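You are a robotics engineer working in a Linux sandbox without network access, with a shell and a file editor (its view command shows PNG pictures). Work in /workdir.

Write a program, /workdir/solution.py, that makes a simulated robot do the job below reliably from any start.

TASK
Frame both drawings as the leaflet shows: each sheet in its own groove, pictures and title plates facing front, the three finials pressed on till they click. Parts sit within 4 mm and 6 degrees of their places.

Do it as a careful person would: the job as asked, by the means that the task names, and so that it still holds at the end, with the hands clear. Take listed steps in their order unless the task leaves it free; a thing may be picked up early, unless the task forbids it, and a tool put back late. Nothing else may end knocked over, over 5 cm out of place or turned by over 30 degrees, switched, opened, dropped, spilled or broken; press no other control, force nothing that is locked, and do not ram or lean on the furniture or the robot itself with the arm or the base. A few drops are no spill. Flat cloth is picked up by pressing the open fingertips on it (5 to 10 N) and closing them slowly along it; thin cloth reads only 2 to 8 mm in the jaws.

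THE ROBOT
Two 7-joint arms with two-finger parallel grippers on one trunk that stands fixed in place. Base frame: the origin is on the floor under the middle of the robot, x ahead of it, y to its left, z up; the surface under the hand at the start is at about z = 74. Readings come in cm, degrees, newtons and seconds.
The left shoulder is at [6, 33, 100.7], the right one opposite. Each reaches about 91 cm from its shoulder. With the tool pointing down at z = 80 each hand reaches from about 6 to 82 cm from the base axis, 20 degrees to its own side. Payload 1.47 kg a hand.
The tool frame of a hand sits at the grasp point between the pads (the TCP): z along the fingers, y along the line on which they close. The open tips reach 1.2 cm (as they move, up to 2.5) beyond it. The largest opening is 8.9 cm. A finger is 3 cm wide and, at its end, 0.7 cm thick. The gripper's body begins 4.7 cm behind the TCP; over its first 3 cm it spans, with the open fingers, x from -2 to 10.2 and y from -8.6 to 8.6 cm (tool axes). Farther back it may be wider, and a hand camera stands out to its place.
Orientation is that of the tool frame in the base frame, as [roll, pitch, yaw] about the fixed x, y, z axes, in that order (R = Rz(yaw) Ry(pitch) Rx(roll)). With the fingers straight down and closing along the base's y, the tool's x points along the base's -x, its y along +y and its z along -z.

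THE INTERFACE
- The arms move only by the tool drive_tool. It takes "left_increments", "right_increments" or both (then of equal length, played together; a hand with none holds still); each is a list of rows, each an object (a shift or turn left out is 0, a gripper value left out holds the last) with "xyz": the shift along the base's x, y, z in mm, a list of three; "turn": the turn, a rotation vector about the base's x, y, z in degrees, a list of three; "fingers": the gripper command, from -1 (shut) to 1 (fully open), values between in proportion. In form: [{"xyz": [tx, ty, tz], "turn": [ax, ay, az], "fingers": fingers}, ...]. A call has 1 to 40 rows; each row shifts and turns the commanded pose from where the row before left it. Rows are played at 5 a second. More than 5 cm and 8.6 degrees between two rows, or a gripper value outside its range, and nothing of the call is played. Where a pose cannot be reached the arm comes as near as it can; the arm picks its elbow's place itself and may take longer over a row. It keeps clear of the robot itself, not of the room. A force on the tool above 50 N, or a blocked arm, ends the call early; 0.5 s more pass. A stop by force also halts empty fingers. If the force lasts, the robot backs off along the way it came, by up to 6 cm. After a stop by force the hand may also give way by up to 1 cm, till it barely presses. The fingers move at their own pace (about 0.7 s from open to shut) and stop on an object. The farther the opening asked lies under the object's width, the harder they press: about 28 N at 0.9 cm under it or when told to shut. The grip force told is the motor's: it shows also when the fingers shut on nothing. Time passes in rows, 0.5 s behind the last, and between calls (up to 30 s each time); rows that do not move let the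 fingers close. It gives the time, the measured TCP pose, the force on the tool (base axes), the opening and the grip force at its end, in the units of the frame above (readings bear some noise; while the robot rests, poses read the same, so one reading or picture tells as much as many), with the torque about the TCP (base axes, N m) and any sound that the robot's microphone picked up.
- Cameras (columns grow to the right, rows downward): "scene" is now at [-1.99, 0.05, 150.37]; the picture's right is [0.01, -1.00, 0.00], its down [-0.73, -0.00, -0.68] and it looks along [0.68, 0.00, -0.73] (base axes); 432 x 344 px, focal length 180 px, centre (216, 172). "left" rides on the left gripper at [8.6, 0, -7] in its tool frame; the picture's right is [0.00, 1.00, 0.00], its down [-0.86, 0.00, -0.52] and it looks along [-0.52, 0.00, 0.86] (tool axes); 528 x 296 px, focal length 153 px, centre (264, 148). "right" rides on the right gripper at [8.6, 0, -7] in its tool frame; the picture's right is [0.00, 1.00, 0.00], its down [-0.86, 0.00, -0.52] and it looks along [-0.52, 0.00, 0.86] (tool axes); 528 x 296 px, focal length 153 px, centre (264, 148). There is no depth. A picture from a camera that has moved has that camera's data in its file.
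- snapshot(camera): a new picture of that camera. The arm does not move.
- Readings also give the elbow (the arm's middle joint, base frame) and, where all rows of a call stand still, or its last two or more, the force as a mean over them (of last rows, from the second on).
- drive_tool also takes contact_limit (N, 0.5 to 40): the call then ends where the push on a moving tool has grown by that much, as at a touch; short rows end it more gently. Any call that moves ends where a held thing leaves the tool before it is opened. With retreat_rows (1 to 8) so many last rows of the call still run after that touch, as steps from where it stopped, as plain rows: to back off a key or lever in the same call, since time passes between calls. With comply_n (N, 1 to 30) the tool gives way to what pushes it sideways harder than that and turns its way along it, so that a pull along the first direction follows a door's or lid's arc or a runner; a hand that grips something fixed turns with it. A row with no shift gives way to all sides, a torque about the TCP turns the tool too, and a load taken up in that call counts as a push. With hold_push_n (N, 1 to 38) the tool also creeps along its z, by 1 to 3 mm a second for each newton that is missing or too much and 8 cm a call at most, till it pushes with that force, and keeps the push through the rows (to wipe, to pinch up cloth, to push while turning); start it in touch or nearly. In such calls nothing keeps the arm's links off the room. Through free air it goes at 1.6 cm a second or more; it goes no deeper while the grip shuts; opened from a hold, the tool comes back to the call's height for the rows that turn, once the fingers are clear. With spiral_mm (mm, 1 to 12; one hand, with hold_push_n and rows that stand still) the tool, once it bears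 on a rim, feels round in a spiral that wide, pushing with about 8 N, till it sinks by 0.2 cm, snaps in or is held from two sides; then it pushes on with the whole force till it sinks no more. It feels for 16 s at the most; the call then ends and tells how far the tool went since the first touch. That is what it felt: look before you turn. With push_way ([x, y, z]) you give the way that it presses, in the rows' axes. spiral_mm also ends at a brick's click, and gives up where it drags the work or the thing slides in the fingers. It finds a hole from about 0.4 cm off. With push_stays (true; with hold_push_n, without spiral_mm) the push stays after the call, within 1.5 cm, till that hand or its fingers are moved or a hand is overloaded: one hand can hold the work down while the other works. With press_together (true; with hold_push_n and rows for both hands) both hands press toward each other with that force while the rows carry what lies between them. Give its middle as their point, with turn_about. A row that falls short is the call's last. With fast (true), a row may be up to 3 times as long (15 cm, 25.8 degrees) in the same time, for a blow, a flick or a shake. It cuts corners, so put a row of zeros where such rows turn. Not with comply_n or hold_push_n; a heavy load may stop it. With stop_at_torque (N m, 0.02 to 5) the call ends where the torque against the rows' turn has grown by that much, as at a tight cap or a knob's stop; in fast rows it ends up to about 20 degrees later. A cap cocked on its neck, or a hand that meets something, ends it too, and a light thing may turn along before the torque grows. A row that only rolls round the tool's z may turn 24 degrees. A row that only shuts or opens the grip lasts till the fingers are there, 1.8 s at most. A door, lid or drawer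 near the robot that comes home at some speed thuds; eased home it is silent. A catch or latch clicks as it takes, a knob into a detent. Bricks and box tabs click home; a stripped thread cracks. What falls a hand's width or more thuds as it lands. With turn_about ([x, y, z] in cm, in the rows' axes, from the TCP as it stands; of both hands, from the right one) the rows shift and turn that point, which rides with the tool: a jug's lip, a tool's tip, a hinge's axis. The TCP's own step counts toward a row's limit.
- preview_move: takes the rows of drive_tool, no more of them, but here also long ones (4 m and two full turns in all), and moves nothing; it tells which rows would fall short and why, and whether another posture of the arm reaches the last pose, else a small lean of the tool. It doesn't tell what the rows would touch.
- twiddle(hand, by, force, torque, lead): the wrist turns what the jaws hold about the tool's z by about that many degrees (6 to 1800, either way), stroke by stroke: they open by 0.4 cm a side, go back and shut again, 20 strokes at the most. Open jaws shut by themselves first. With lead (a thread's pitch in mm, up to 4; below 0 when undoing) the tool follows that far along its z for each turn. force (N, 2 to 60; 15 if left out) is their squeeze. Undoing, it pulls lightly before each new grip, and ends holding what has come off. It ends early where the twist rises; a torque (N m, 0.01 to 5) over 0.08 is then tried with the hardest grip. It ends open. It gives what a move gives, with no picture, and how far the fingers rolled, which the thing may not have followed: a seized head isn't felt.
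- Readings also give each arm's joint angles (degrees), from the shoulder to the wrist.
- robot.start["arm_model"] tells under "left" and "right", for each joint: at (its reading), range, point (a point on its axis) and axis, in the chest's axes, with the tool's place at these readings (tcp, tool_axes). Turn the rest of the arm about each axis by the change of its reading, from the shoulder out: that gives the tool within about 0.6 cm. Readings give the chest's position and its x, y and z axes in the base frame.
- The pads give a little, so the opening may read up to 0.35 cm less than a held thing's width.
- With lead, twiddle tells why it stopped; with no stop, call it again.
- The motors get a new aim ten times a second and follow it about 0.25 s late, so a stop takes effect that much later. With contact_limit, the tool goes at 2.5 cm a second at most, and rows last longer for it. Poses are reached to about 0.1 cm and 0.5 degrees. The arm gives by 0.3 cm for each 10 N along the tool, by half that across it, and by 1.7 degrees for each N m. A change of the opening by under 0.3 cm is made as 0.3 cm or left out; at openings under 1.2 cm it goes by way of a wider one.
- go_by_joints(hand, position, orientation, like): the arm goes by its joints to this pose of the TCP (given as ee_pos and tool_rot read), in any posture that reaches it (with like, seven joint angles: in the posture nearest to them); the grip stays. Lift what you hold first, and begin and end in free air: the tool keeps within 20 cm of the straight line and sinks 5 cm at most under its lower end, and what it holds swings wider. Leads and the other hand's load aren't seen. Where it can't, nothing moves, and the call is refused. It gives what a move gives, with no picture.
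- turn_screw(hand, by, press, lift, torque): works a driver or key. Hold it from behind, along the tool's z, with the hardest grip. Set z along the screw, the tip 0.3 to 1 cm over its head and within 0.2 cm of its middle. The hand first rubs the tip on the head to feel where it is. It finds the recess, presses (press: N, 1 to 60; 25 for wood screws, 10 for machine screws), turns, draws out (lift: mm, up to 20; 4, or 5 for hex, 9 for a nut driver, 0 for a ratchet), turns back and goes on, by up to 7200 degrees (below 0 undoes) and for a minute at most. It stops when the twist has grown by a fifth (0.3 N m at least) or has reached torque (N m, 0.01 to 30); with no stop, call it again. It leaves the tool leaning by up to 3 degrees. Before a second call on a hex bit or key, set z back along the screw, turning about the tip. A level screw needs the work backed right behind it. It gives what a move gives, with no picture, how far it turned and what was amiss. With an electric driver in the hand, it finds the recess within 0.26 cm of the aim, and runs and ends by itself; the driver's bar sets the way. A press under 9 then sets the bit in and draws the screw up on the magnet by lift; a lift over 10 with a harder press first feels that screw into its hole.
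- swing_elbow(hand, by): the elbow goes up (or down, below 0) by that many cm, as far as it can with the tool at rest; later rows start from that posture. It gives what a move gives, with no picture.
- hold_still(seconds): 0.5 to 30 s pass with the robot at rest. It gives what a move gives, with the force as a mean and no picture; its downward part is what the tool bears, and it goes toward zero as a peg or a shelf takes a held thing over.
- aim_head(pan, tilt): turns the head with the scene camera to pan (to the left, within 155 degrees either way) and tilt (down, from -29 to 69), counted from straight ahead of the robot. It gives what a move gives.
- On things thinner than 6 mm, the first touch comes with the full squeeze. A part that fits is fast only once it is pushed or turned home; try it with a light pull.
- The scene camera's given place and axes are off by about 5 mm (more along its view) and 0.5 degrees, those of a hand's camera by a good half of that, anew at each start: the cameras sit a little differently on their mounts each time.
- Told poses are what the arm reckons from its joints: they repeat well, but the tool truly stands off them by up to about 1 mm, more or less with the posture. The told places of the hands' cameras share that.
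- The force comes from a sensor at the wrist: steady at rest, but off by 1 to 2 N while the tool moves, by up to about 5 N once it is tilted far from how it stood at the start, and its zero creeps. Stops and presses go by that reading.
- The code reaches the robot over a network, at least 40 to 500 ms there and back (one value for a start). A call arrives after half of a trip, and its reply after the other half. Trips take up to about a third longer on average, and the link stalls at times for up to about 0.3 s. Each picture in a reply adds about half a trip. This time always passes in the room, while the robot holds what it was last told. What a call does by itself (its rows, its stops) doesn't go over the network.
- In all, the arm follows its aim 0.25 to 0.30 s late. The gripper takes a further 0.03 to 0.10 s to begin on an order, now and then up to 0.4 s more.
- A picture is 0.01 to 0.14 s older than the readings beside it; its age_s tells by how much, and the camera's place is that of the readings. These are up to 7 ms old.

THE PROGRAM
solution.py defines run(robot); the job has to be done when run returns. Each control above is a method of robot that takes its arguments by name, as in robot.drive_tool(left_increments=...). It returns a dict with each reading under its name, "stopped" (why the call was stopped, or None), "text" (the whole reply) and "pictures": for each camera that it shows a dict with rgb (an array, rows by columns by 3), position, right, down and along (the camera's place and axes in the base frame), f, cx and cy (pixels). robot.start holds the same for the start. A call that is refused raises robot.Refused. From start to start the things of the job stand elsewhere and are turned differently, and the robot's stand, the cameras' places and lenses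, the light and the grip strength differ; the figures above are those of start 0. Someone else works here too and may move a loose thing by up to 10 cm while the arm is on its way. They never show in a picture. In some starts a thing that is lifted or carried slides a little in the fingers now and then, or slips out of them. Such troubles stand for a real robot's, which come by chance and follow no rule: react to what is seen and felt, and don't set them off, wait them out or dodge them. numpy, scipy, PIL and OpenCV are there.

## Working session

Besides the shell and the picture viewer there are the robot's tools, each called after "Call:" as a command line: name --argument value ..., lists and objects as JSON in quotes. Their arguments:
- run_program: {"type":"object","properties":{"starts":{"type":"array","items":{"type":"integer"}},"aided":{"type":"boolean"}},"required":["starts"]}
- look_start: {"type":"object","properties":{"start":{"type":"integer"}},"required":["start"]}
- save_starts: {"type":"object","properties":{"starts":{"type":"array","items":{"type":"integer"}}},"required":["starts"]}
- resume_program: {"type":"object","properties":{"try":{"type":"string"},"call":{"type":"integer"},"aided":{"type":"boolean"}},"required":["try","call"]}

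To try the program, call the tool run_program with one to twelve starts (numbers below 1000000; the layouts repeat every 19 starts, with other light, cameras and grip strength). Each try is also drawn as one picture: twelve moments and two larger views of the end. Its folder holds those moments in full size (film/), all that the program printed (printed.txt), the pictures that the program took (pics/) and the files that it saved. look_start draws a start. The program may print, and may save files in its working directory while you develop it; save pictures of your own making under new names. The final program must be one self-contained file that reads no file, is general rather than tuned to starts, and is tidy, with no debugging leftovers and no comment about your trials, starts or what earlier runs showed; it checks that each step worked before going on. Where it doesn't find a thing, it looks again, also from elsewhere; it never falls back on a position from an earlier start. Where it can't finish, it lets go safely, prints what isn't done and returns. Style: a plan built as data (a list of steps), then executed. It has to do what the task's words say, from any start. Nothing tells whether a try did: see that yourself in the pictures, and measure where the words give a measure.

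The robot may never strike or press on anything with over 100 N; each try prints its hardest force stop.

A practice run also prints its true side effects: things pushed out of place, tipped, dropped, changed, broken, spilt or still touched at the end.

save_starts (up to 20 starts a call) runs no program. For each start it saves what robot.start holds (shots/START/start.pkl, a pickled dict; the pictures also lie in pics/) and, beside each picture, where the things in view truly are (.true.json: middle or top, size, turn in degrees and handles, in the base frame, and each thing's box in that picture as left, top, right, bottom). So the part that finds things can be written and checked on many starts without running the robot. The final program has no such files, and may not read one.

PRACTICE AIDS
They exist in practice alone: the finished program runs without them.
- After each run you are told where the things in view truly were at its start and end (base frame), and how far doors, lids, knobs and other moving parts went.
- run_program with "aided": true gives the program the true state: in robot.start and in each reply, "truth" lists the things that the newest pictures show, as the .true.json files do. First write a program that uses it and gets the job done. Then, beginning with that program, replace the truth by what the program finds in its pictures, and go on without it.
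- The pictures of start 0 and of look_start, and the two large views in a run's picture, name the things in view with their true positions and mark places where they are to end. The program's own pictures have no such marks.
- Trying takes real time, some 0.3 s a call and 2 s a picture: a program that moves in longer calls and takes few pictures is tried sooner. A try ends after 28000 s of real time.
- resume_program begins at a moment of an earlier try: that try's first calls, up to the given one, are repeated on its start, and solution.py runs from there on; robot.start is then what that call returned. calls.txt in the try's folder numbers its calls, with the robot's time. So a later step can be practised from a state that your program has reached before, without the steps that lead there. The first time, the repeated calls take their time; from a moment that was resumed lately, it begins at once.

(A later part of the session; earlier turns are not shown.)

```bash
cd /workdir && wc -l src/*.py && cat mk.sh && ls && cat src/a_base.py src/b_arm.py
```

```text
   124 src/a_base.py
   192 src/b_arm.py
   229 src/c_shapes.py
   237 src/d_sight.py
    88 src/e_hunt.py
   126 src/f_parts.py
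    68 src/g_shop.py
   182 src/h_motion.py
   311 src/i_find.py
   144 src/j_plinth.py
   292 src/k_fit.py
   182 src/l_sheets.py
    79 src/z_plan.py
  2254 total
#!/bin/bash
# usage: mk.sh [extra.py ...]  -> solution.py (sources + logging)
cat src/[a-z]_*.py devlog.py "$@" > solution.py
dev0.py
devlog.py
dv.py
ed.py
geo.py
kin.py
lib0.py
mk.sh
mont.py
old
pics
py
res.py
runs
shots
solution.py
src
start0
sumlog.py
t
tmp
tools.py
"""Builds the standing double picture frame of the leaflet.

Lengths are in cm and angles in degrees; poses are 4 x 4 matrices in the base frame.
"""
import contextlib
import functools
import itertools
from collections import namedtuple

import cv2
import numpy as np
from scipy import sparse
from scipy.sparse.csgraph import dijkstra
from scipy.spatial import ConvexHull
from scipy.spatial.transform import Rotation

# ---------------------------------------------------------------------------- poses

X, Y, Z = np.eye(3)
SAME = np.eye(4)


class Trouble(Exception):
    """Something did not go as planned; the step at hand may be tried again."""


class Slipped(Trouble):
    """The thing in the hand is gone."""


class Blocked(Trouble):
    """Something stands in the way; other steps may clear it."""


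def unit(v):
    v = np.asarray(v, float)
    return v / np.linalg.norm(v)


def pose(place=(0, 0, 0), axes=None):
    result = np.eye(4)
    result[:3, 3] = place
    if axes is not None:
        result[:3, :3] = axes
    return result


def shift(x=0.0, y=0.0, z=0.0):
    return pose((x, y, z))


def spin(axis, degrees):
    return pose(axes=Rotation.from_rotvec(unit(axis) * degrees, degrees=True).as_matrix())


def inverse(a):
    return pose(-a[:3, :3].T @ a[:3, 3], a[:3, :3].T)


def apply(a, points):
    return np.asarray(points, float) @ a[:3, :3].T + a[:3, 3]


def moved(a, by):
    return pose(a[:3, 3] + by, a[:3, :3])


def at_height(a, z):
    return moved(a, Z * (z - a[2, 3]))


def levelled(a, z):
    """The pose that stands upright at a height, where and as turned as the given one."""
    return at_height(pose(a[:3, 3]) @ spin(Z, bearing(a[:3, 0])), z)


def twist(six):
    """The pose of a shift (three values) and a rotation vector in degrees (three more), or many such poses."""
    result = np.tile(SAME, np.shape(six)[:-1] + (1, 1))
    result[..., :3, 3] = six[..., :3]
    result[..., :3, :3] = Rotation.from_rotvec(six[..., 3:], degrees=True).as_matrix()
    return result


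def untwist(a):
    return np.r_[a[:3, 3], Rotation.from_matrix(a[:3, :3]).as_rotvec(degrees=True)]


def between(a, b):
    """The shift and the turn, in base axes, that lead from pose a to pose b."""
    return b[:3, 3] - a[:3, 3], Rotation.from_matrix(b[:3, :3] @ a[:3, :3].T).as_rotvec(degrees=True)


def apart(a, b):
    return tuple(float(np.linalg.norm(part)) for part in between(a, b))


def blend(a, b, share):
    way, turn = between(a, b)
    return pose(a[:3, 3] + share * way, Rotation.from_rotvec(share * turn, degrees=True).as_matrix() @ a[:3, :3])


def wrap(degrees):
    return (degrees + 180.0) % 360.0 - 180.0


def bearing(v):
    return float(np.degrees(np.arctan2(v[1], v[0])))


def heading(degrees):
    return np.array([np.cos(np.radians(degrees)), np.sin(np.radians(degrees)), 0.0])


def frame(place, z, x):
    """The pose at a place with this z axis and its x axis as near to x as can be."""
    z = unit(z)
    x = unit(x - z * np.dot(x, z))
    return pose(place, np.column_stack([x, np.cross(z, x), z]))


def pointing_down(place, camera_side, lean=0.0):
    """A tool pose with the camera toward a bearing and the fingers leaning that way too."""
    return frame(place, -Z, heading(camera_side)) @ spin(Y, lean)


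# ---------------------------------------------------------------------------- arms

FULL_OPENING = 8.9
ROW_SHIFT, ROW_TURN, MOST_ROWS = 4.0, 8.0, 40
ARM_LENGTH, WRIST_BACK, WRIST_ASIDE = 63.6, 24.7, 7.6


def tip_reach(opening):
    """How far the fingertips stand beyond the TCP."""
    return float(np.interp(opening, [0, 1, 2, 3, 4, 6, 7.5, 8.9], [2.45, 2.52, 2.54, 2.5, 2.42, 2.13, 1.76, 1.24]))


class Chain:
    """The joints of one arm, to tell beforehand what it reaches."""

    def __init__(self, start, side):
        model = start["arm_model"][side]
        chest = pose(start["chest position"], np.array(start["chest axes"]).T)
        self.rest = np.array(model["at"])
        self.low, self.high = (np.array(model["range"], float) + (2, -2)).T
        self.low[3] = 35.0
        self.points = apply(chest, model["point"])
        self.axes = np.array([unit(chest[:3, :3] @ axis) for axis in model["axis"]])
        axes = Rotation.from_matrix(np.array(model["tool_axes"]).T).as_matrix()
        self.tool = chest @ pose(model["tcp"], axes)

    def forward(self, joints):
        """The tool's pose, and a point and the direction of each joint's axis."""
        turns = Rotation.from_rotvec(self.axes * (joints - self.rest)[:, None], degrees=True).as_matrix()
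        link, points, axes = np.eye(4), [], []
        for point, axis, turn in zip(self.points, self.axes, turns):
            points.append(apply(link, point))
            axes.append(link[:3, :3] @ axis)
            link = link @ pose(point - turn @ point, turn)
        return link @ self.tool, np.array(points), np.array(axes)

    def solve(self, goal, joints):
        """Joint angles near the given ones that reach the goal well inside their ranges, or None."""
        joints = np.array(joints, float)
        for _ in range(40):
            tool, points, axes = self.forward(joints)
            way, turn = between(tool, goal)
            if np.linalg.norm(way) < 0.05 and np.linalg.norm(turn) < 0.2:
                return joints
            slope = np.vstack([np.radians(np.cross(axes, tool[:3, 3] - points)).T, 0.3 * axes.T])
            for _ in range(2):
                step = slope.T @ np.linalg.solve(slope @ slope.T + 2e-4 * np.eye(6), np.r_[way, 0.3 * turn])
                slope[:, ((joints <= self.low) & (step < 0)) | ((joints >= self.high) & (step > 0))] = 0
            joints = np.clip(joints + step * min(1.0, 25.0 / max(np.abs(step).max(), 1.0)), self.low, self.high)
        return None

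    def follow(self, path, joints, leap=40):
        """The joint angles at the end of a path, or None where the arm does not go along it smoothly."""
        most_roll, least_wrist = max(75, abs(joints[2]) + 10), min(4, joints[5] - 5)
        for goal in path:
            before, joints = joints, self.solve(goal, joints)
            if joints is None or np.abs(joints - before).max() > leap or abs(joints[2]) > most_roll or joints[5] < least_wrist:
                return None
        return joints

    def within_reach(self, goal):
        """The goal, with the tool leaning outward as far as the arm needs that."""
        for _ in range(20):
            arm = apply(goal, -WRIST_BACK * Z) - self.points[0]
            along = arm @ goal[:3, 2]
            if np.hypot(along, np.sqrt(arm @ arm - along ** 2) - WRIST_ASIDE) < ARM_LENGTH:
                break
            goal = pose(goal[:3, 3], (spin(np.cross(arm, Z), 1.5) @ goal)[:3, :3])
        return goal


def strain(joints):
    """How awkward a posture is."""
    _, _, roll, elbow, twirl, wrist, last = np.abs(joints)
    excess = np.array([roll - 30, elbow - 138, 50 - elbow, (twirl - 50) / 2, 30 - joints[5], wrist - 135, (last - 150) / 3])
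    return 0.4 * excess.clip(0).sum()


def lean(tool):
    return float(np.degrees(np.arccos(np.clip(-tool[2, 2], -1, 1))))


def stations(start, *goals, pace=ROW_SHIFT, sweep=ROW_TURN):
    """Poses a row apart on straight lines through the goals."""
    path = []
    for goal in goals:
        way, turn = apart(start, goal)
        count = max(1, int(np.ceil(way / pace - 1e-3)), int(np.ceil(turn / sweep - 1e-3)))
        path += [blend(start, goal, (i + 1) / count) for i in range(count)]
        start = goal
    return path


class Hand:
    """One arm with its gripper. It keeps count of the pose that it was last told."""

    def __init__(self, link, side):
        self.link, self.side = link, side
        self.sign = 1 if side == "left" else -1
        self.chain = Chain(link.robot.start, side)
        self.aim = self.pose
        self.park = pointing_down((34, 42 * self.sign, 110), 90 * self.sign)
        self.rest = self.chain.solve(self.park, (-18, -35, 0, 126, 0, 89, 72))

    def reading(self, name):
        return np.array(self.link.last[f"{self.side}_{name}"], float)

    @property
    def pose(self):
        return pose(self.reading("ee_pos"), Rotation.from_euler("xyz", self.reading("tool_rot"), degrees=True).as_matrix())

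    @property
    def opening(self):
        return float(self.reading("opening"))

    @property
    def joints(self):
        return self.reading("joint angles")

    @property
    def force(self):
        return self.reading("contact_force")

    def drive(self, rows, **options):
        reply = self.link.call("drive_tool", **{f"{self.side}_increments": rows}, **options)
        if reply["stopped"] and "left the tool" in reply["stopped"]:
            self.aim = self.pose
            raise Slipped(f"the {self.side} hand lost what it held")
        return reply["stopped"]

    def move(self, *goals, pace=ROW_SHIFT, opening=None, rest=0, **options):
        """Goes through the goals on straight lines; tells whether something stopped it."""
        path = [self.aim] + stations(self.aim, *goals, pace=pace, sweep=min(5 * pace, ROW_TURN))
        path += [path[-1]] * rest
        for first in range(0, len(path) - 1, MOST_ROWS):
            part = path[first:first + MOST_ROWS + 1]
            rows = [{"xyz": (10 * way).tolist(), "turn": turn.tolist()} for way, turn in map(between, part, part[1:])]
            if opening is not None:
                rows[0]["fingers"] = 2 * opening / FULL_OPENING - 1
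            if self.drive(rows, **options):
                fine = [blend(a, b, share) for a, b in zip(part, part[1:]) for share in np.linspace(0, 1, 21)]
                self.aim = min(fine, key=lambda p: np.dot(apart(p, self.pose), (1.0, 0.05)))
                return True
            self.aim = part[-1]
        return False

    def corrected(self, goal):
        """The pose to tell the hand so that it comes to the goal, given by how much it misses its aim now."""
        return goal @ inverse(self.pose) @ self.aim

    def nudge(self, by, **options):
        return self.move(moved(self.aim, by), **options)

    def fingers(self, opening):
        self.drive([{"fingers": 2 * opening / FULL_OPENING - 1}])

    def swing(self, joints):
        goal = self.chain.forward(np.array(joints, float))[0]
        self.link.call("go_by_joints", hand=self.side, position=goal[:3, 3].tolist(), like=list(map(float, joints)),
                       orientation=Rotation.from_matrix(goal[:3, :3]).as_euler("xyz", degrees=True).tolist())
        self.aim = goal

    def swing_home(self):
        """Goes to the park by the joints, which sets the posture anew. A twisted arm unwinds stretched out."""
        try:
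            self.swing(self.rest)
        except Trouble:
            for joints in np.linspace(self.joints, self.rest, 3):
                self.swing((joints[0], 18, joints[2], 68, 0, 94, joints[6]))
            self.swing(self.rest)


class Link:
    """The robot with its last readings and the sounds heard since they were last asked for."""

    def __init__(self, robot):
        self.robot, self.last, self.sounds = robot, robot.start, []

    def call(self, name, **arguments):
        try:
            self.last = getattr(self.robot, name)(**arguments)
        except self.robot.Refused as refusal:
            raise Trouble(f"{name} was refused: {refusal}") from refusal
        if self.last.get("heard"):
            self.sounds.append(str(self.last["heard"]))
        return self.last

    def heard(self, sound):
        sounds, self.sounds = self.sounds, []
        return any(sound in one for one in sounds)
```

```bash
cd /workdir && cat src/c_shapes.py src/d_sight.py
```

```text
# ---------------------------------------------------------------------------- shapes

Placed = namedtuple("Placed", "shape pose")


class Solid:
    """A convex lump. Each edge is a row of its two ends and the normals of its two faces."""

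    def __init__(self, corners):
        self.corners = np.array(corners, float)
        hull = ConvexHull(self.corners)
        normals = hull.equations[:, :3]
        self.planes = np.unique(hull.equations.round(5), axis=0)
        self.low, self.high = self.corners.min(axis=0), self.corners.max(axis=0)
        self.edges = np.array([[*self.corners[np.delete(hull.simplices[face], k)], normals[face], normals[other]]
                               for face, others in enumerate(hull.neighbors) for k, other in enumerate(others)
                               if face < other and normals[face] @ normals[other] < 0.9999])

    def distance(self, points):
        """Roughly how far points lie outside; below zero inside."""
        return (points @ self.planes[:, :3].T + self.planes[:, 3]).max(axis=-1)

    def hides(self, eye, points):
        """Which points lie behind or inside it, seen from the eye."""
        at_eye = self.planes[:, :3] @ eye + self.planes[:, 3] + 0.02
        at_point = points @ self.planes[:, :3].T + self.planes[:, 3] + 0.02
        with np.errstate(divide="ignore", invalid="ignore"):
            crossing = at_eye / (at_eye - at_point)
        enters = np.where(at_point < at_eye, crossing, 0.0).max(axis=1)
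        leaves = np.where(at_point > at_eye, crossing, 1.0).min(axis=1)
        return (enters < leaves) & ~((at_eye > 0) & (at_point > 0)).any(axis=1)


def corners(xs, ys, zs):
    return np.array(list(itertools.product(xs, ys, zs)), float)


def box(width, depth, bottom, top, x=0.0, y=0.0):
    return Solid(corners((x - width / 2, x + width / 2), (y - depth / 2, y + depth / 2), (bottom, top)))


def circle(x, y, z, radius, count=12):
    return np.array([(x, y, z) + radius * heading(360 * i / count) for i in range(count)])


def oblong(x, y, z, width, depth):
    return np.array([(x + i * width / 2, y + j * depth / 2, z) for i, j in ((-1, -1), (1, -1), (1, 1), (-1, 1))])


def turned(*rings):
    """A round solid about z, from rings given as (height, radius)."""
    return Solid(np.vstack([circle(0, 0, z, radius, 16) for z, radius in rings]))


class Shape:
    """Solids, each with the name of its colour, and the rims of the holes in their top faces."""

    def __init__(self, *pieces, holes=()):
        self.colours, self.solids = zip(*pieces)
        rims = [[a, b, Z, Z] for hole in holes for a, b in zip(hole, np.roll(hole, 1, axis=0))]
        self.edges = np.vstack([solid.edges for solid in self.solids] + [np.reshape(rims, (-1, 4, 3))])
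        self.corners = np.vstack([solid.corners for solid in self.solids])
        self.low, self.high = self.corners.min(axis=0), self.corners.max(axis=0)
        self.middle = (self.low + self.high) / 2
        self.radius = np.linalg.norm(self.high - self.low) / 2
        self.flat = (self.high - self.low).min() < 0.5

    def distance(self, points):
        return np.min([solid.distance(points) for solid in self.solids], axis=0)

    def bulk(self):
        """For tests of clearance: sixteen corners of each solid, and the directions of all faces."""
        lumps = [solid if len(solid.corners) <= 16 else Solid(corners(*zip(solid.low, solid.high))) for solid in self.solids]
        normals = np.vstack([solid.planes[:, :3] for solid in lumps])
        normals = np.unique((normals * np.sign(normals @ (1, 0.01, 0.1))[:, None]).round(3), axis=0)
        return np.array([np.resize(solid.corners, (16, 3)) for solid in lumps]), normals

    def filling(self):
        """Points spread through the solids that have the shape's main colour."""
        points = np.random.default_rng(0).uniform(self.low, self.high, (600, 3))
        main = [solid.distance(points) for colour, solid in zip(self.colours, self.solids) if colour == self.colours[0]]
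        return points[np.min(main, axis=0) < 0][:80]

    def halo(self):
        """Points a little outside its outline as seen from the front."""
        points = np.random.default_rng(0).uniform(self.low - 1.2, self.high + 1.2, (1200, 3)) * (1, 0, 1)
        return points[abs(self.distance(points) - 0.8) < 0.4][:50]


TABLE = 74.0
POST_PITCH, POST_LINE, POST_HEIGHT, PIN_HEIGHT = 12.2, 1.4, 13.6, 2.1
SHEET_WIDTH, SHEET_HEIGHT, SHEET_THICKNESS, GROOVE_PITCH = 10.8, 13.5, 0.3, 0.62
PLATE_LINE, RAIL_THICKNESS = -3.1, 1.2

# Each shape has its origin where it bears on what carries it; its front is its -y side.
PLINTH = Shape(("walnut", box(29.0, 9.2, -2.25, 0)),
               holes=[oblong(i * POST_PITCH, POST_LINE, 0, 1.3, 1.9) for i in (-1, 0, 1)]
               + [oblong(i * POST_PITCH / 2, PLATE_LINE, 0, 5.8, 0.45) for i in (-1, 1)])
POST = Shape(("walnut", box(2.2, 3.0, 0, POST_HEIGHT)), ("walnut", box(1.2, 1.8, -1.5, 0)),
             ("beech", turned((POST_HEIGHT, 0.4), (POST_HEIGHT + PIN_HEIGHT, 0.4))))
RAIL = Shape(("walnut", box(27.2, 3.2, 0, RAIL_THICKNESS)),
             holes=[circle(i * POST_PITCH, 0, RAIL_THICKNESS, 0.5) for i in (-1, 0, 1)])
FINIAL = Shape(("gold", turned((0, 0.84), (1.15, 0.84))),
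               ("gold", turned((1.36, 0.55), (1.69, 0.84), (2.14, 0.95), (2.59, 0.84), (3.0, 0.4))))
TUFT = Shape(("cloth", box(3, 3, -1, 1)))


def sheet(colour):
    return Shape((colour, box(SHEET_WIDTH, SHEET_THICKNESS, 0, SHEET_HEIGHT)))


def window_mount(border=1.5):
    inner = SHEET_WIDTH - 2 * border
    sides = [box(border, SHEET_THICKNESS, 0, SHEET_HEIGHT, x=i * (SHEET_WIDTH - border) / 2) for i in (-1, 1)]
    bars = [box(inner, SHEET_THICKNESS, z, z + border) for z in (0, SHEET_HEIGHT - border)]
    return Shape(*[("green", solid) for solid in sides + bars])


def title_plate(colour):
    return Shape((colour, box(5.6, 0.3, -1.0, 1.8)))


SHEET_SLOTS = {"drawing": -10.5, "mount": -6.0, "pane": -1.5, "backing": 3.0}


def rack(sign):
    slots = [oblong(x, 6 * sign, 0, 0.4, 11.0) for x in SHEET_SLOTS.values()]
    return Shape(("beech", box(27.7, 24.9, -1.65, 0)), holes=slots)


@functools.cache
def gripper(opening):
    """The fingers, their links, the body and the camera, in the tool's frame."""
    half, tip = opening / 2, tip_reach(opening)
    solids = []
    for side in (-1, 1):
        solids += [Solid(corners((-1.5, 1.5), (side * half, side * (half + 0.7)), (tip - 3.7, tip))),
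                   Solid(corners((-1.5, 1.5), (side * half, side * (half + 1.35)), (tip - 3.7, tip - 1.3))),
                   Solid(np.vstack([corners((-1.5, 1.5), (side * half, side * (half + 2.0)), (tip - 3.5,)),
                                    corners((-1.5, 1.5), (side * 0.3, side * (half / 2 + 5.9)), (-4.7, -6.0))]))]
    solids += [Solid(np.vstack([corners((-2.3, 2.3), (-4.5, 4.5), (-4.7,)), corners((-3.3, 3.3), (-5.2, 5.2), (-7, -14))])),
               box(2.5, 3.8, -14, -8.5, x=-4.25), box(3.0, 3.0, -10, -6.4, x=9.6), box(8.0, 3.0, -12, -9, x=6)]
    return Shape(*[("black", solid) for solid in solids])


@functools.cache
def limb(length):
    return Shape(("white", turned((-4, 6.0), (length + 4, 6.0))))


def limbs(chain, joints):
    """The upper arm, the forearm and the wrist as placed shapes."""
    tool, points, _ = chain.forward(joints)
    ends = [points[0], points[3], points[4], apply(tool, -19 * Z)]
    return [Placed(limb(round(np.linalg.norm(b - a))), frame(a, b - a, X + Y + Z / 7)) for a, b in zip(ends, ends[1:])]


def screened(eye, points, things):
    """Which points lie behind these placed shapes, seen from the eye."""
    rays = points - eye
    rays /= np.linalg.norm(rays, axis=1, keepdims=True)
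    result = np.zeros(len(points), bool)
    for shape, at in things:
        to_middle = apply(at, shape.middle) - eye
        near = np.flatnonzero(to_middle @ to_middle - (rays @ to_middle) ** 2 < shape.radius ** 2)
        if len(near):
            back = inverse(at)
            local_eye, local = apply(back, eye), apply(back, points[near])
            for colour, solid in zip(shape.colours, shape.solids):
                if colour != "glass" and solid.distance(local_eye) > 0:
                    result[near] |= solid.hides(local_eye, local)
    return result


class Obstacles:
    """Placed shapes, each solid taken as the box around it."""

    def __init__(self, things):
        self.frames = np.array([at @ pose((s.low + s.high) / 2) for shape, at in things for s in shape.solids])
        self.halves = np.array([(s.high - s.low) / 2 for shape, _ in things for s in shape.solids])

    def gap(self, shape, at, most=4.0):
        """How far a shape at this pose keeps from all of them; below zero where it overlaps one."""
        local = inverse(at) @ self.frames
        outside = np.abs(np.einsum("mji,mj->mi", local[:, :3, :3], shape.middle - local[:, :3, 3])) - self.halves
        near = np.linalg.norm(outside.clip(0), axis=1) < shape.radius + most
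        if not near.any():
            return most
        lumps, normals = shape.bulk
        sides, middles = local[near, :3, :3].transpose(0, 2, 1), local[near, :3, 3]
        crossed = np.cross(sides[:, :, None], np.eye(3)).reshape(-1, 9, 3) + 1e-6
        axes = np.concatenate([sides, crossed, np.broadcast_to(normals, (len(sides),) + normals.shape)], axis=1)
        axes = axes / np.linalg.norm(axes, axis=2, keepdims=True)
        extent = (np.abs(axes @ sides.transpose(0, 2, 1)) * self.halves[near, None]).sum(axis=2)
        spans = (lumps @ axes.reshape(-1, 3).T - np.einsum("maj,mj->ma", axes, middles).ravel())
        apartness = np.maximum(spans.min(axis=1), -spans.max(axis=1)).reshape(-1, *extent.shape) - extent
        return min(most, float(apartness.max(axis=2).min()))


class Body:
    """A thing of the job. Its place is kept relative to what carries it: another body, a hand or nothing."""

    def __init__(self, name, shape, place=None, carrier=None):
        self.name, self.shape, self.place, self.carrier = name, shape, place, carrier
        self.complaints = 0

    @property
    def known(self):
        return self.place is not None and getattr(self.carrier, "known", True)

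    @property
    def pose(self):
        return self.place if self.carrier is None else self.carrier.pose @ self.place

    @property
    def middle(self):
        return apply(self.pose, self.shape.middle)

    @property
    def placed(self):
        return Placed(self.shape, self.pose)

    def put(self, at, carrier=None):
        self.place, self.carrier = at if carrier is None else inverse(carrier.pose) @ at, carrier


# ---------------------------------------------------------------------------- fitting edges to pictures

Probes = namedtuple("Probes", "points pixels normals lengths peaks weights")
Fit = namedtuple("Fit", "pose length support share matches")

# A material's ranges of warmth and of greenness, and how much its lightness and warmth count as greenness.
# The faint ones hardly differ from the table.
Colour = namedtuple("Colour", "warmth greenness by_lightness by_warmth faint", defaults=[0.0, 0.0, False])
COLOURS = {"walnut": Colour((0.15, 1.0), (-0.4, -0.025), 0.06), "board": Colour((0.45, 0.8), (-0.12, -0.025), 0.06),
           "beech": Colour((0.15, 1.0), (-0.2, 0.3)), "gold": Colour((0.45, 2.5), (0.1, 0.7)),
           "green": Colour((-0.4, 0.31), (0.065, 0.4), -0.025), "cream": Colour((0.08, 0.25), (-0.015, 0.025), 0.0, -0.12),
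           "cloth": Colour((-3.0, -0.35), (-0.5, 0.5)), "silver": Colour((-0.15, 0.3), (-0.03, 0.045), faint=True),
           "blue": Colour((-0.2, 0.14), (-0.045, -0.006), -0.015, -0.12, True),
           "glass": Colour((-0.2, 0.9), (0.012, 0.07), 0.0, -0.12, True)}


class Camera:
    """What has been learnt of a camera: how it truly sits on its mount, and its colour cast."""

    def __init__(self, name):
        self.name, self.offset, self.white = name, np.eye(4), None


class View:
    """One picture, with the robot's own parts as they stood in it."""

    def __init__(self, camera, picture, screens):
        self.camera, self.screens = camera, screens
        self.rgb = picture["rgb"].astype(np.float32)
        axes = np.column_stack([picture[key] for key in ("right", "down", "along")])
        self.told = pose(picture["position"], Rotation.from_matrix(axes).as_matrix())
        self.focal, self.centre = picture["f"], np.array([picture["cx"], picture["cy"]])
        self.size = np.array(self.rgb.shape[1::-1])

    @property
    def pose(self):
        return self.told @ self.camera.offset

    def project(self, points, at=None):
        """Pixels and depths of points in the base frame."""
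        local = apply(inverse(self.pose if at is None else at), points)
        depth = np.maximum(local[..., 2], 0.5)
        return self.centre + self.focal * local[..., :2] / depth[..., None], local[..., 2]

    def shows(self, pixels, depth, margin=2):
        return (depth > 1.0) & ((pixels > margin) & (pixels < self.size - margin)).all(axis=-1)

    def sample(self, image, pixels):
        where = (pixels - 0.5).astype(np.float32).reshape(len(pixels), -1, 2)
        values = cv2.remap(image, where, None, cv2.INTER_CUBIC, borderMode=cv2.BORDER_REPLICATE)
        return values.reshape(pixels.shape[:-1] + image.shape[2:])

    def hidden(self, points, things):
        """Which points are screened by the robot or by these placed shapes."""
        return screened(self.pose[:3, 3], points, list(things) + self.screens)

    def table(self):
        """The colours that it shows at points spread over the table."""
        points = corners(np.arange(26, 80, 2), np.arange(-44, 45, 2), [TABLE])
        pixels, depth = self.project(points)
        pixels = pixels[self.shows(pixels, depth) & ~self.hidden(points, [])]
        return 1 + (self.sample(self.rgb, pixels).clip(0) if len(pixels) > 10 else self.rgb.reshape(-1, 3))

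    def balance(self):
        """Learns the camera's colour cast from the grey of the table."""
        self.camera.white = np.median(self.table / self.table.mean(axis=1, keepdims=True), axis=0)

    def tints(self):
        """For each pixel its lightness, warmth (red against blue) and greenness, as logarithms against the table."""
        smooth = cv2.GaussianBlur(self.rgb, (0, 0), 0.6) / self.camera.white
        red, green, blue = cv2.split(np.log(smooth + 8).astype(np.float32))
        grey = np.log(np.percentile(self.table.mean(axis=1), 65) + 8)
        return (red + green + blue) / 3 - grey, red - blue, green - (red + blue) / 2

    def likeness(self, colour):
        """For each pixel, from 0 to 1, how well it has the colour."""
        lightness, warmth, greenness = self.tints
        colour, result = COLOURS[colour], 1.0
        greenness = greenness + colour.by_lightness * lightness + colour.by_warmth * warmth
        if colour.faint:
            greenness = cv2.GaussianBlur(greenness, (0, 0), 1.0)
        for tint, (low, high), soft in zip((warmth, greenness), colour, (0.06, 0.008 if colour.faint else 0.015)):
            result = result * np.clip(np.minimum(tint - low, high - tint) / soft + 0.5, 0, 1)
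        return result

    def cover(self, things, colours=None, rim=1):
        """A mask of the pixels that the solids of these colours take up, with a rim around them."""
        mask = np.zeros(self.rgb.shape[:2], np.uint8)
        for shape, at in things:
            for colour, solid in zip(shape.colours, shape.solids):
                pixels, depth = self.project(apply(at, solid.corners))
                if (colours is None or colour in colours) and depth.max() > 1 and depth.min() > -3:
                    cv2.fillConvexPoly(mask, cv2.convexHull((pixels - 0.5).round().astype(np.int32)), 1)
        return cv2.dilate(mask, np.ones((2 * rim + 1, 2 * rim + 1))) > 0

    def slope(self, points, normals, about, at=None):
        """Pixels by which edge points move along their normals for each cm and degree of a twist of frame `about`."""
        at = self.pose if at is None else at
        local = apply(inverse(at), points)
        tilt = -(normals * local[:, :2]).sum(axis=1) / local[:, 2]
        way = (np.column_stack([normals, tilt]) * self.focal / local[:, 2:]) @ at[:3, :3].T
        return np.hstack([way @ about[:3, :3], np.radians(np.cross(points - about[:3, 3], way)) @ about[:3, :3]])

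    def probe(self, things, others, reach):
        """Cuts the visible edges of placed shapes into short pieces and finds the colour steps across each."""
        edges = np.vstack([np.concatenate([apply(at, shape.edges[:, :2]), shape.edges[:, 2:] @ at[:3, :3].T], axis=1)
                           for shape, at in things])
        facing = np.einsum("nkj,nj->nk", edges[:, 2:], self.pose[:3, 3] - edges[:, 0]) > 0
        bend = (edges[:, 2] * edges[:, 3]).sum(axis=1)
        rounded = (bend > 0.6) & (bend < 0.99995)
        ends = edges[np.where(rounded, facing.sum(axis=1) == 1, facing.any(axis=1)), :2]
        pixels, depth = self.project(ends)
        spans = np.minimum(np.linalg.norm(pixels[:, 1] - pixels[:, 0], axis=1), 400)
        counts = np.where((depth.max(axis=1) > 1) & (spans > 0.5), np.ceil(spans / 7), 0).astype(int)
        edge = np.repeat(np.arange(len(ends)), counts)
        piece = np.arange(len(edge)) - np.repeat(np.cumsum(counts) - counts, counts)
        shares = (piece[:, None] + np.linspace(0.1, 0.9, 5)) / counts[edge, None]
        points = ends[edge, :1] + shares[..., None] * (ends[edge, 1:] - ends[edge, :1])
        pixels, depth = self.project(points)
        keep = self.shows(pixels, depth).all(axis=1)
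        keep[keep] = ~self.hidden(points[keep, ::2].reshape(-1, 3), things + others).reshape(-1, 3).any(axis=1)
        if not keep.any():
            return None
        points, pixels = points[keep, 2], pixels[keep]
        along = pixels[:, -1] - pixels[:, 0]
        lengths = np.linalg.norm(along, axis=1) + 1e-6
        normals = along[:, ::-1] * (-1, 1) / lengths[:, None]
        offsets = np.arange(-reach - 1.5, reach + 1.6, 0.5)
        profile = self.sample(self.rgb, pixels[:, None] + offsets[:, None, None] * normals[:, None, None]).mean(axis=2)
        step = np.linalg.norm(profile[:, 2:] - profile[:, :-2], axis=2)
        before, here, after = step[:, :-2], step[:, 1:-1], step[:, 2:]
        strength = np.where((here > before) & (here >= after), here, 0)
        places = offsets[2:-2] + 0.25 * (after - before) / np.maximum(2 * here - before - after, 1e-3)
        best = np.argsort(-strength, axis=1)[:, :4]
        strength = np.take_along_axis(strength, best, axis=1)
        weights = strength ** 2 / (strength ** 2 + 6.0 ** 2) * np.sqrt(strength / (strength[:, :1] + 1e-6))
        return Probes(points, pixels[:, 2], normals, np.minimum(lengths / 5.6, 1.5),
                      np.take_along_axis(places, best, axis=1), weights)


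def agreement(offsets, peaks, weights, blur):
    """How well each probe, moved by its offset, meets each of its colour steps."""
    return weights * np.exp(-0.5 * ((offsets[..., None] - peaks) / blur) ** 2)


def settle(slope, peaks, weights, lengths, start, prior, blurs):
    """Moves the unknowns (in units of their spread) till the probes lie on the steps nearest to them."""
    x, rows = start, np.arange(len(peaks))
    for blur in blurs:
        met = agreement(slope @ x, peaks, weights, blur)
        nearest = met.argmax(axis=1)
        weight = lengths * met[rows, nearest] / max(blur, 0.7) ** 2
        x = np.linalg.solve((slope.T * weight) @ slope + np.eye(len(x)), slope.T @ (weight * peaks[rows, nearest]) - prior)
    return x


def fit_edges(pieces, start, spread, views, others, about=None, focus=np.inf):
    """The pose near `start` at which the edges of the pieces (shapes placed in its frame) match the views.

    `spread` holds the likely error along and about each axis of the frame `about`; edges count
    less where they are farther from it than `focus`.
    """
    about = start if about is None else about
    spread, total, random = np.array(spread, float), np.zeros(6), np.random.default_rng(0)
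    extent = max(np.linalg.norm(apply(start @ at, shape.middle) - about[:3, 3]) + shape.radius for shape, at in pieces)
    doubt = spread[:3].max() + np.radians(spread[3:].max()) * extent / 2
    for stage in range(3):
        at = about @ twist(total * spread) @ inverse(about) @ start
        things = [Placed(shape, at @ local) for shape, local in pieces]
        found = []
        for view in views:
            scale = view.focal / max(np.linalg.norm(view.pose[:3, 3] - about[:3, 3]), 8.0)
            probes = view.probe(things, others, np.clip(2.5 * doubt * scale, 3, 24) if stage == 0 else 3)
            if probes is not None:
                nearness = 1 / (1 + (np.linalg.norm(probes.points - about[:3, 3], axis=1) / focus) ** 4)
                found.append((view, probes._replace(lengths=probes.lengths * nearness)))
        if not found:
            return Fit(start, 0.0, 0.0, 0.0, [])
        slope = np.vstack([view.slope(p.points, p.normals, about) for view, p in found]) * spread
        peaks, weights, lengths = (np.concatenate([getattr(p, key) for _, p in found]) for key in ("peaks", "weights", "lengths"))
        starts = [np.zeros(6)]
        if stage == 0:
            tries = random.normal(size=(1500, 6))
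            blur = np.clip(0.4 * np.median(np.linalg.norm(slope, axis=1)), 0.8, 3.0)
            scores = agreement(tries @ slope.T, peaks, weights, blur).max(axis=2) @ lengths
            starts += list(tries[np.argsort(-scores)[:12]])
        blurs = (blur, blur, 0.7 * blur + 0.2, 1.0, 0.8, 0.8) if stage == 0 else (1.0, 0.8, 0.6, 0.6)
        ends = [settle(slope, peaks, weights, lengths, x, total, blurs) for x in starts]
        step = max(ends, key=lambda x: agreement(slope @ x, peaks, weights, 0.7).max(axis=1) @ lengths - 0.3 * x @ x)
        total = total + step
    matches, support = [], 0.0
    for view, p in found:
        met = agreement(view.slope(p.points, p.normals, about) * spread @ step, p.peaks, p.weights, 0.7)
        offsets = p.peaks[np.arange(len(met)), met.argmax(axis=1)]
        weight = met.max(axis=1) * p.lengths
        matches.append((view, apply(inverse(at), p.points), p.pixels + offsets[:, None] * p.normals, p.normals, weight))
        support += weight.sum()
    return Fit(about @ twist(total * spread) @ inverse(about) @ start, lengths.sum(), support, support / lengths.sum(), matches)


MOUNT_DOUBT = np.array([0.3, 0.3, 0.4, 0.35, 0.35, 0.35])
ARM_DOUBT = np.array([0.05, 0.05, 0.05, 0.08, 0.08, 0.08])
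ON_TABLE = np.array([1.0, 1.0, 0.02, 0.02, 0.02, 2.0])


def calibrate(camera, sightings):
    """Finds how a camera sits on its mount, and returns the corrected poses of the things that it saw.

    A sighting is a thing's pose, the spread of that pose and its matches in some views.
    """
    views = list({id(match[0]): match[0] for _, _, matches in sightings for match in matches}.values())
    spreads = np.array([MOUNT_DOUBT] + [ARM_DOUBT] * len(views) + [spread for _, spread, _ in sightings])
    x = np.zeros_like(spreads)
    for blur in (6.0, 2.0, 1.0, 0.6, 0.5, 0.5):
        changes = [twist(six) for six in x * spreads]
        system, pull = np.eye(x.size), -x.ravel()
        for thing, (at, _, matches) in enumerate(sightings, 1 + len(views)):
            at = at @ changes[thing]
            for view, local, pixels, normals, weight in matches:
                shot = 1 + views.index(view)
                eye = view.told @ changes[0] @ changes[shot]
                points = apply(at, local)
                miss = ((pixels - view.project(points, eye)[0]) * normals).sum(axis=1)
                slope = np.zeros((len(points),) + x.shape)
                slope[:, 0] = slope[:, shot] = -view.slope(points, normals, eye, eye)
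                slope[:, thing] = view.slope(points, normals, at, eye)
                slope = (slope * spreads).reshape(len(points), -1)
                weighted = slope.T * (weight / (1 + (miss / blur) ** 2) / 0.6 ** 2)
                system += weighted @ slope
                pull += weighted @ miss
        x += np.linalg.solve(system, pull).reshape(x.shape)
    camera.offset = twist(x[0] * spreads[0])
    return [at @ twist(six) for (at, _, _), six in zip(sightings, (x * spreads)[1 + len(views):])]
```

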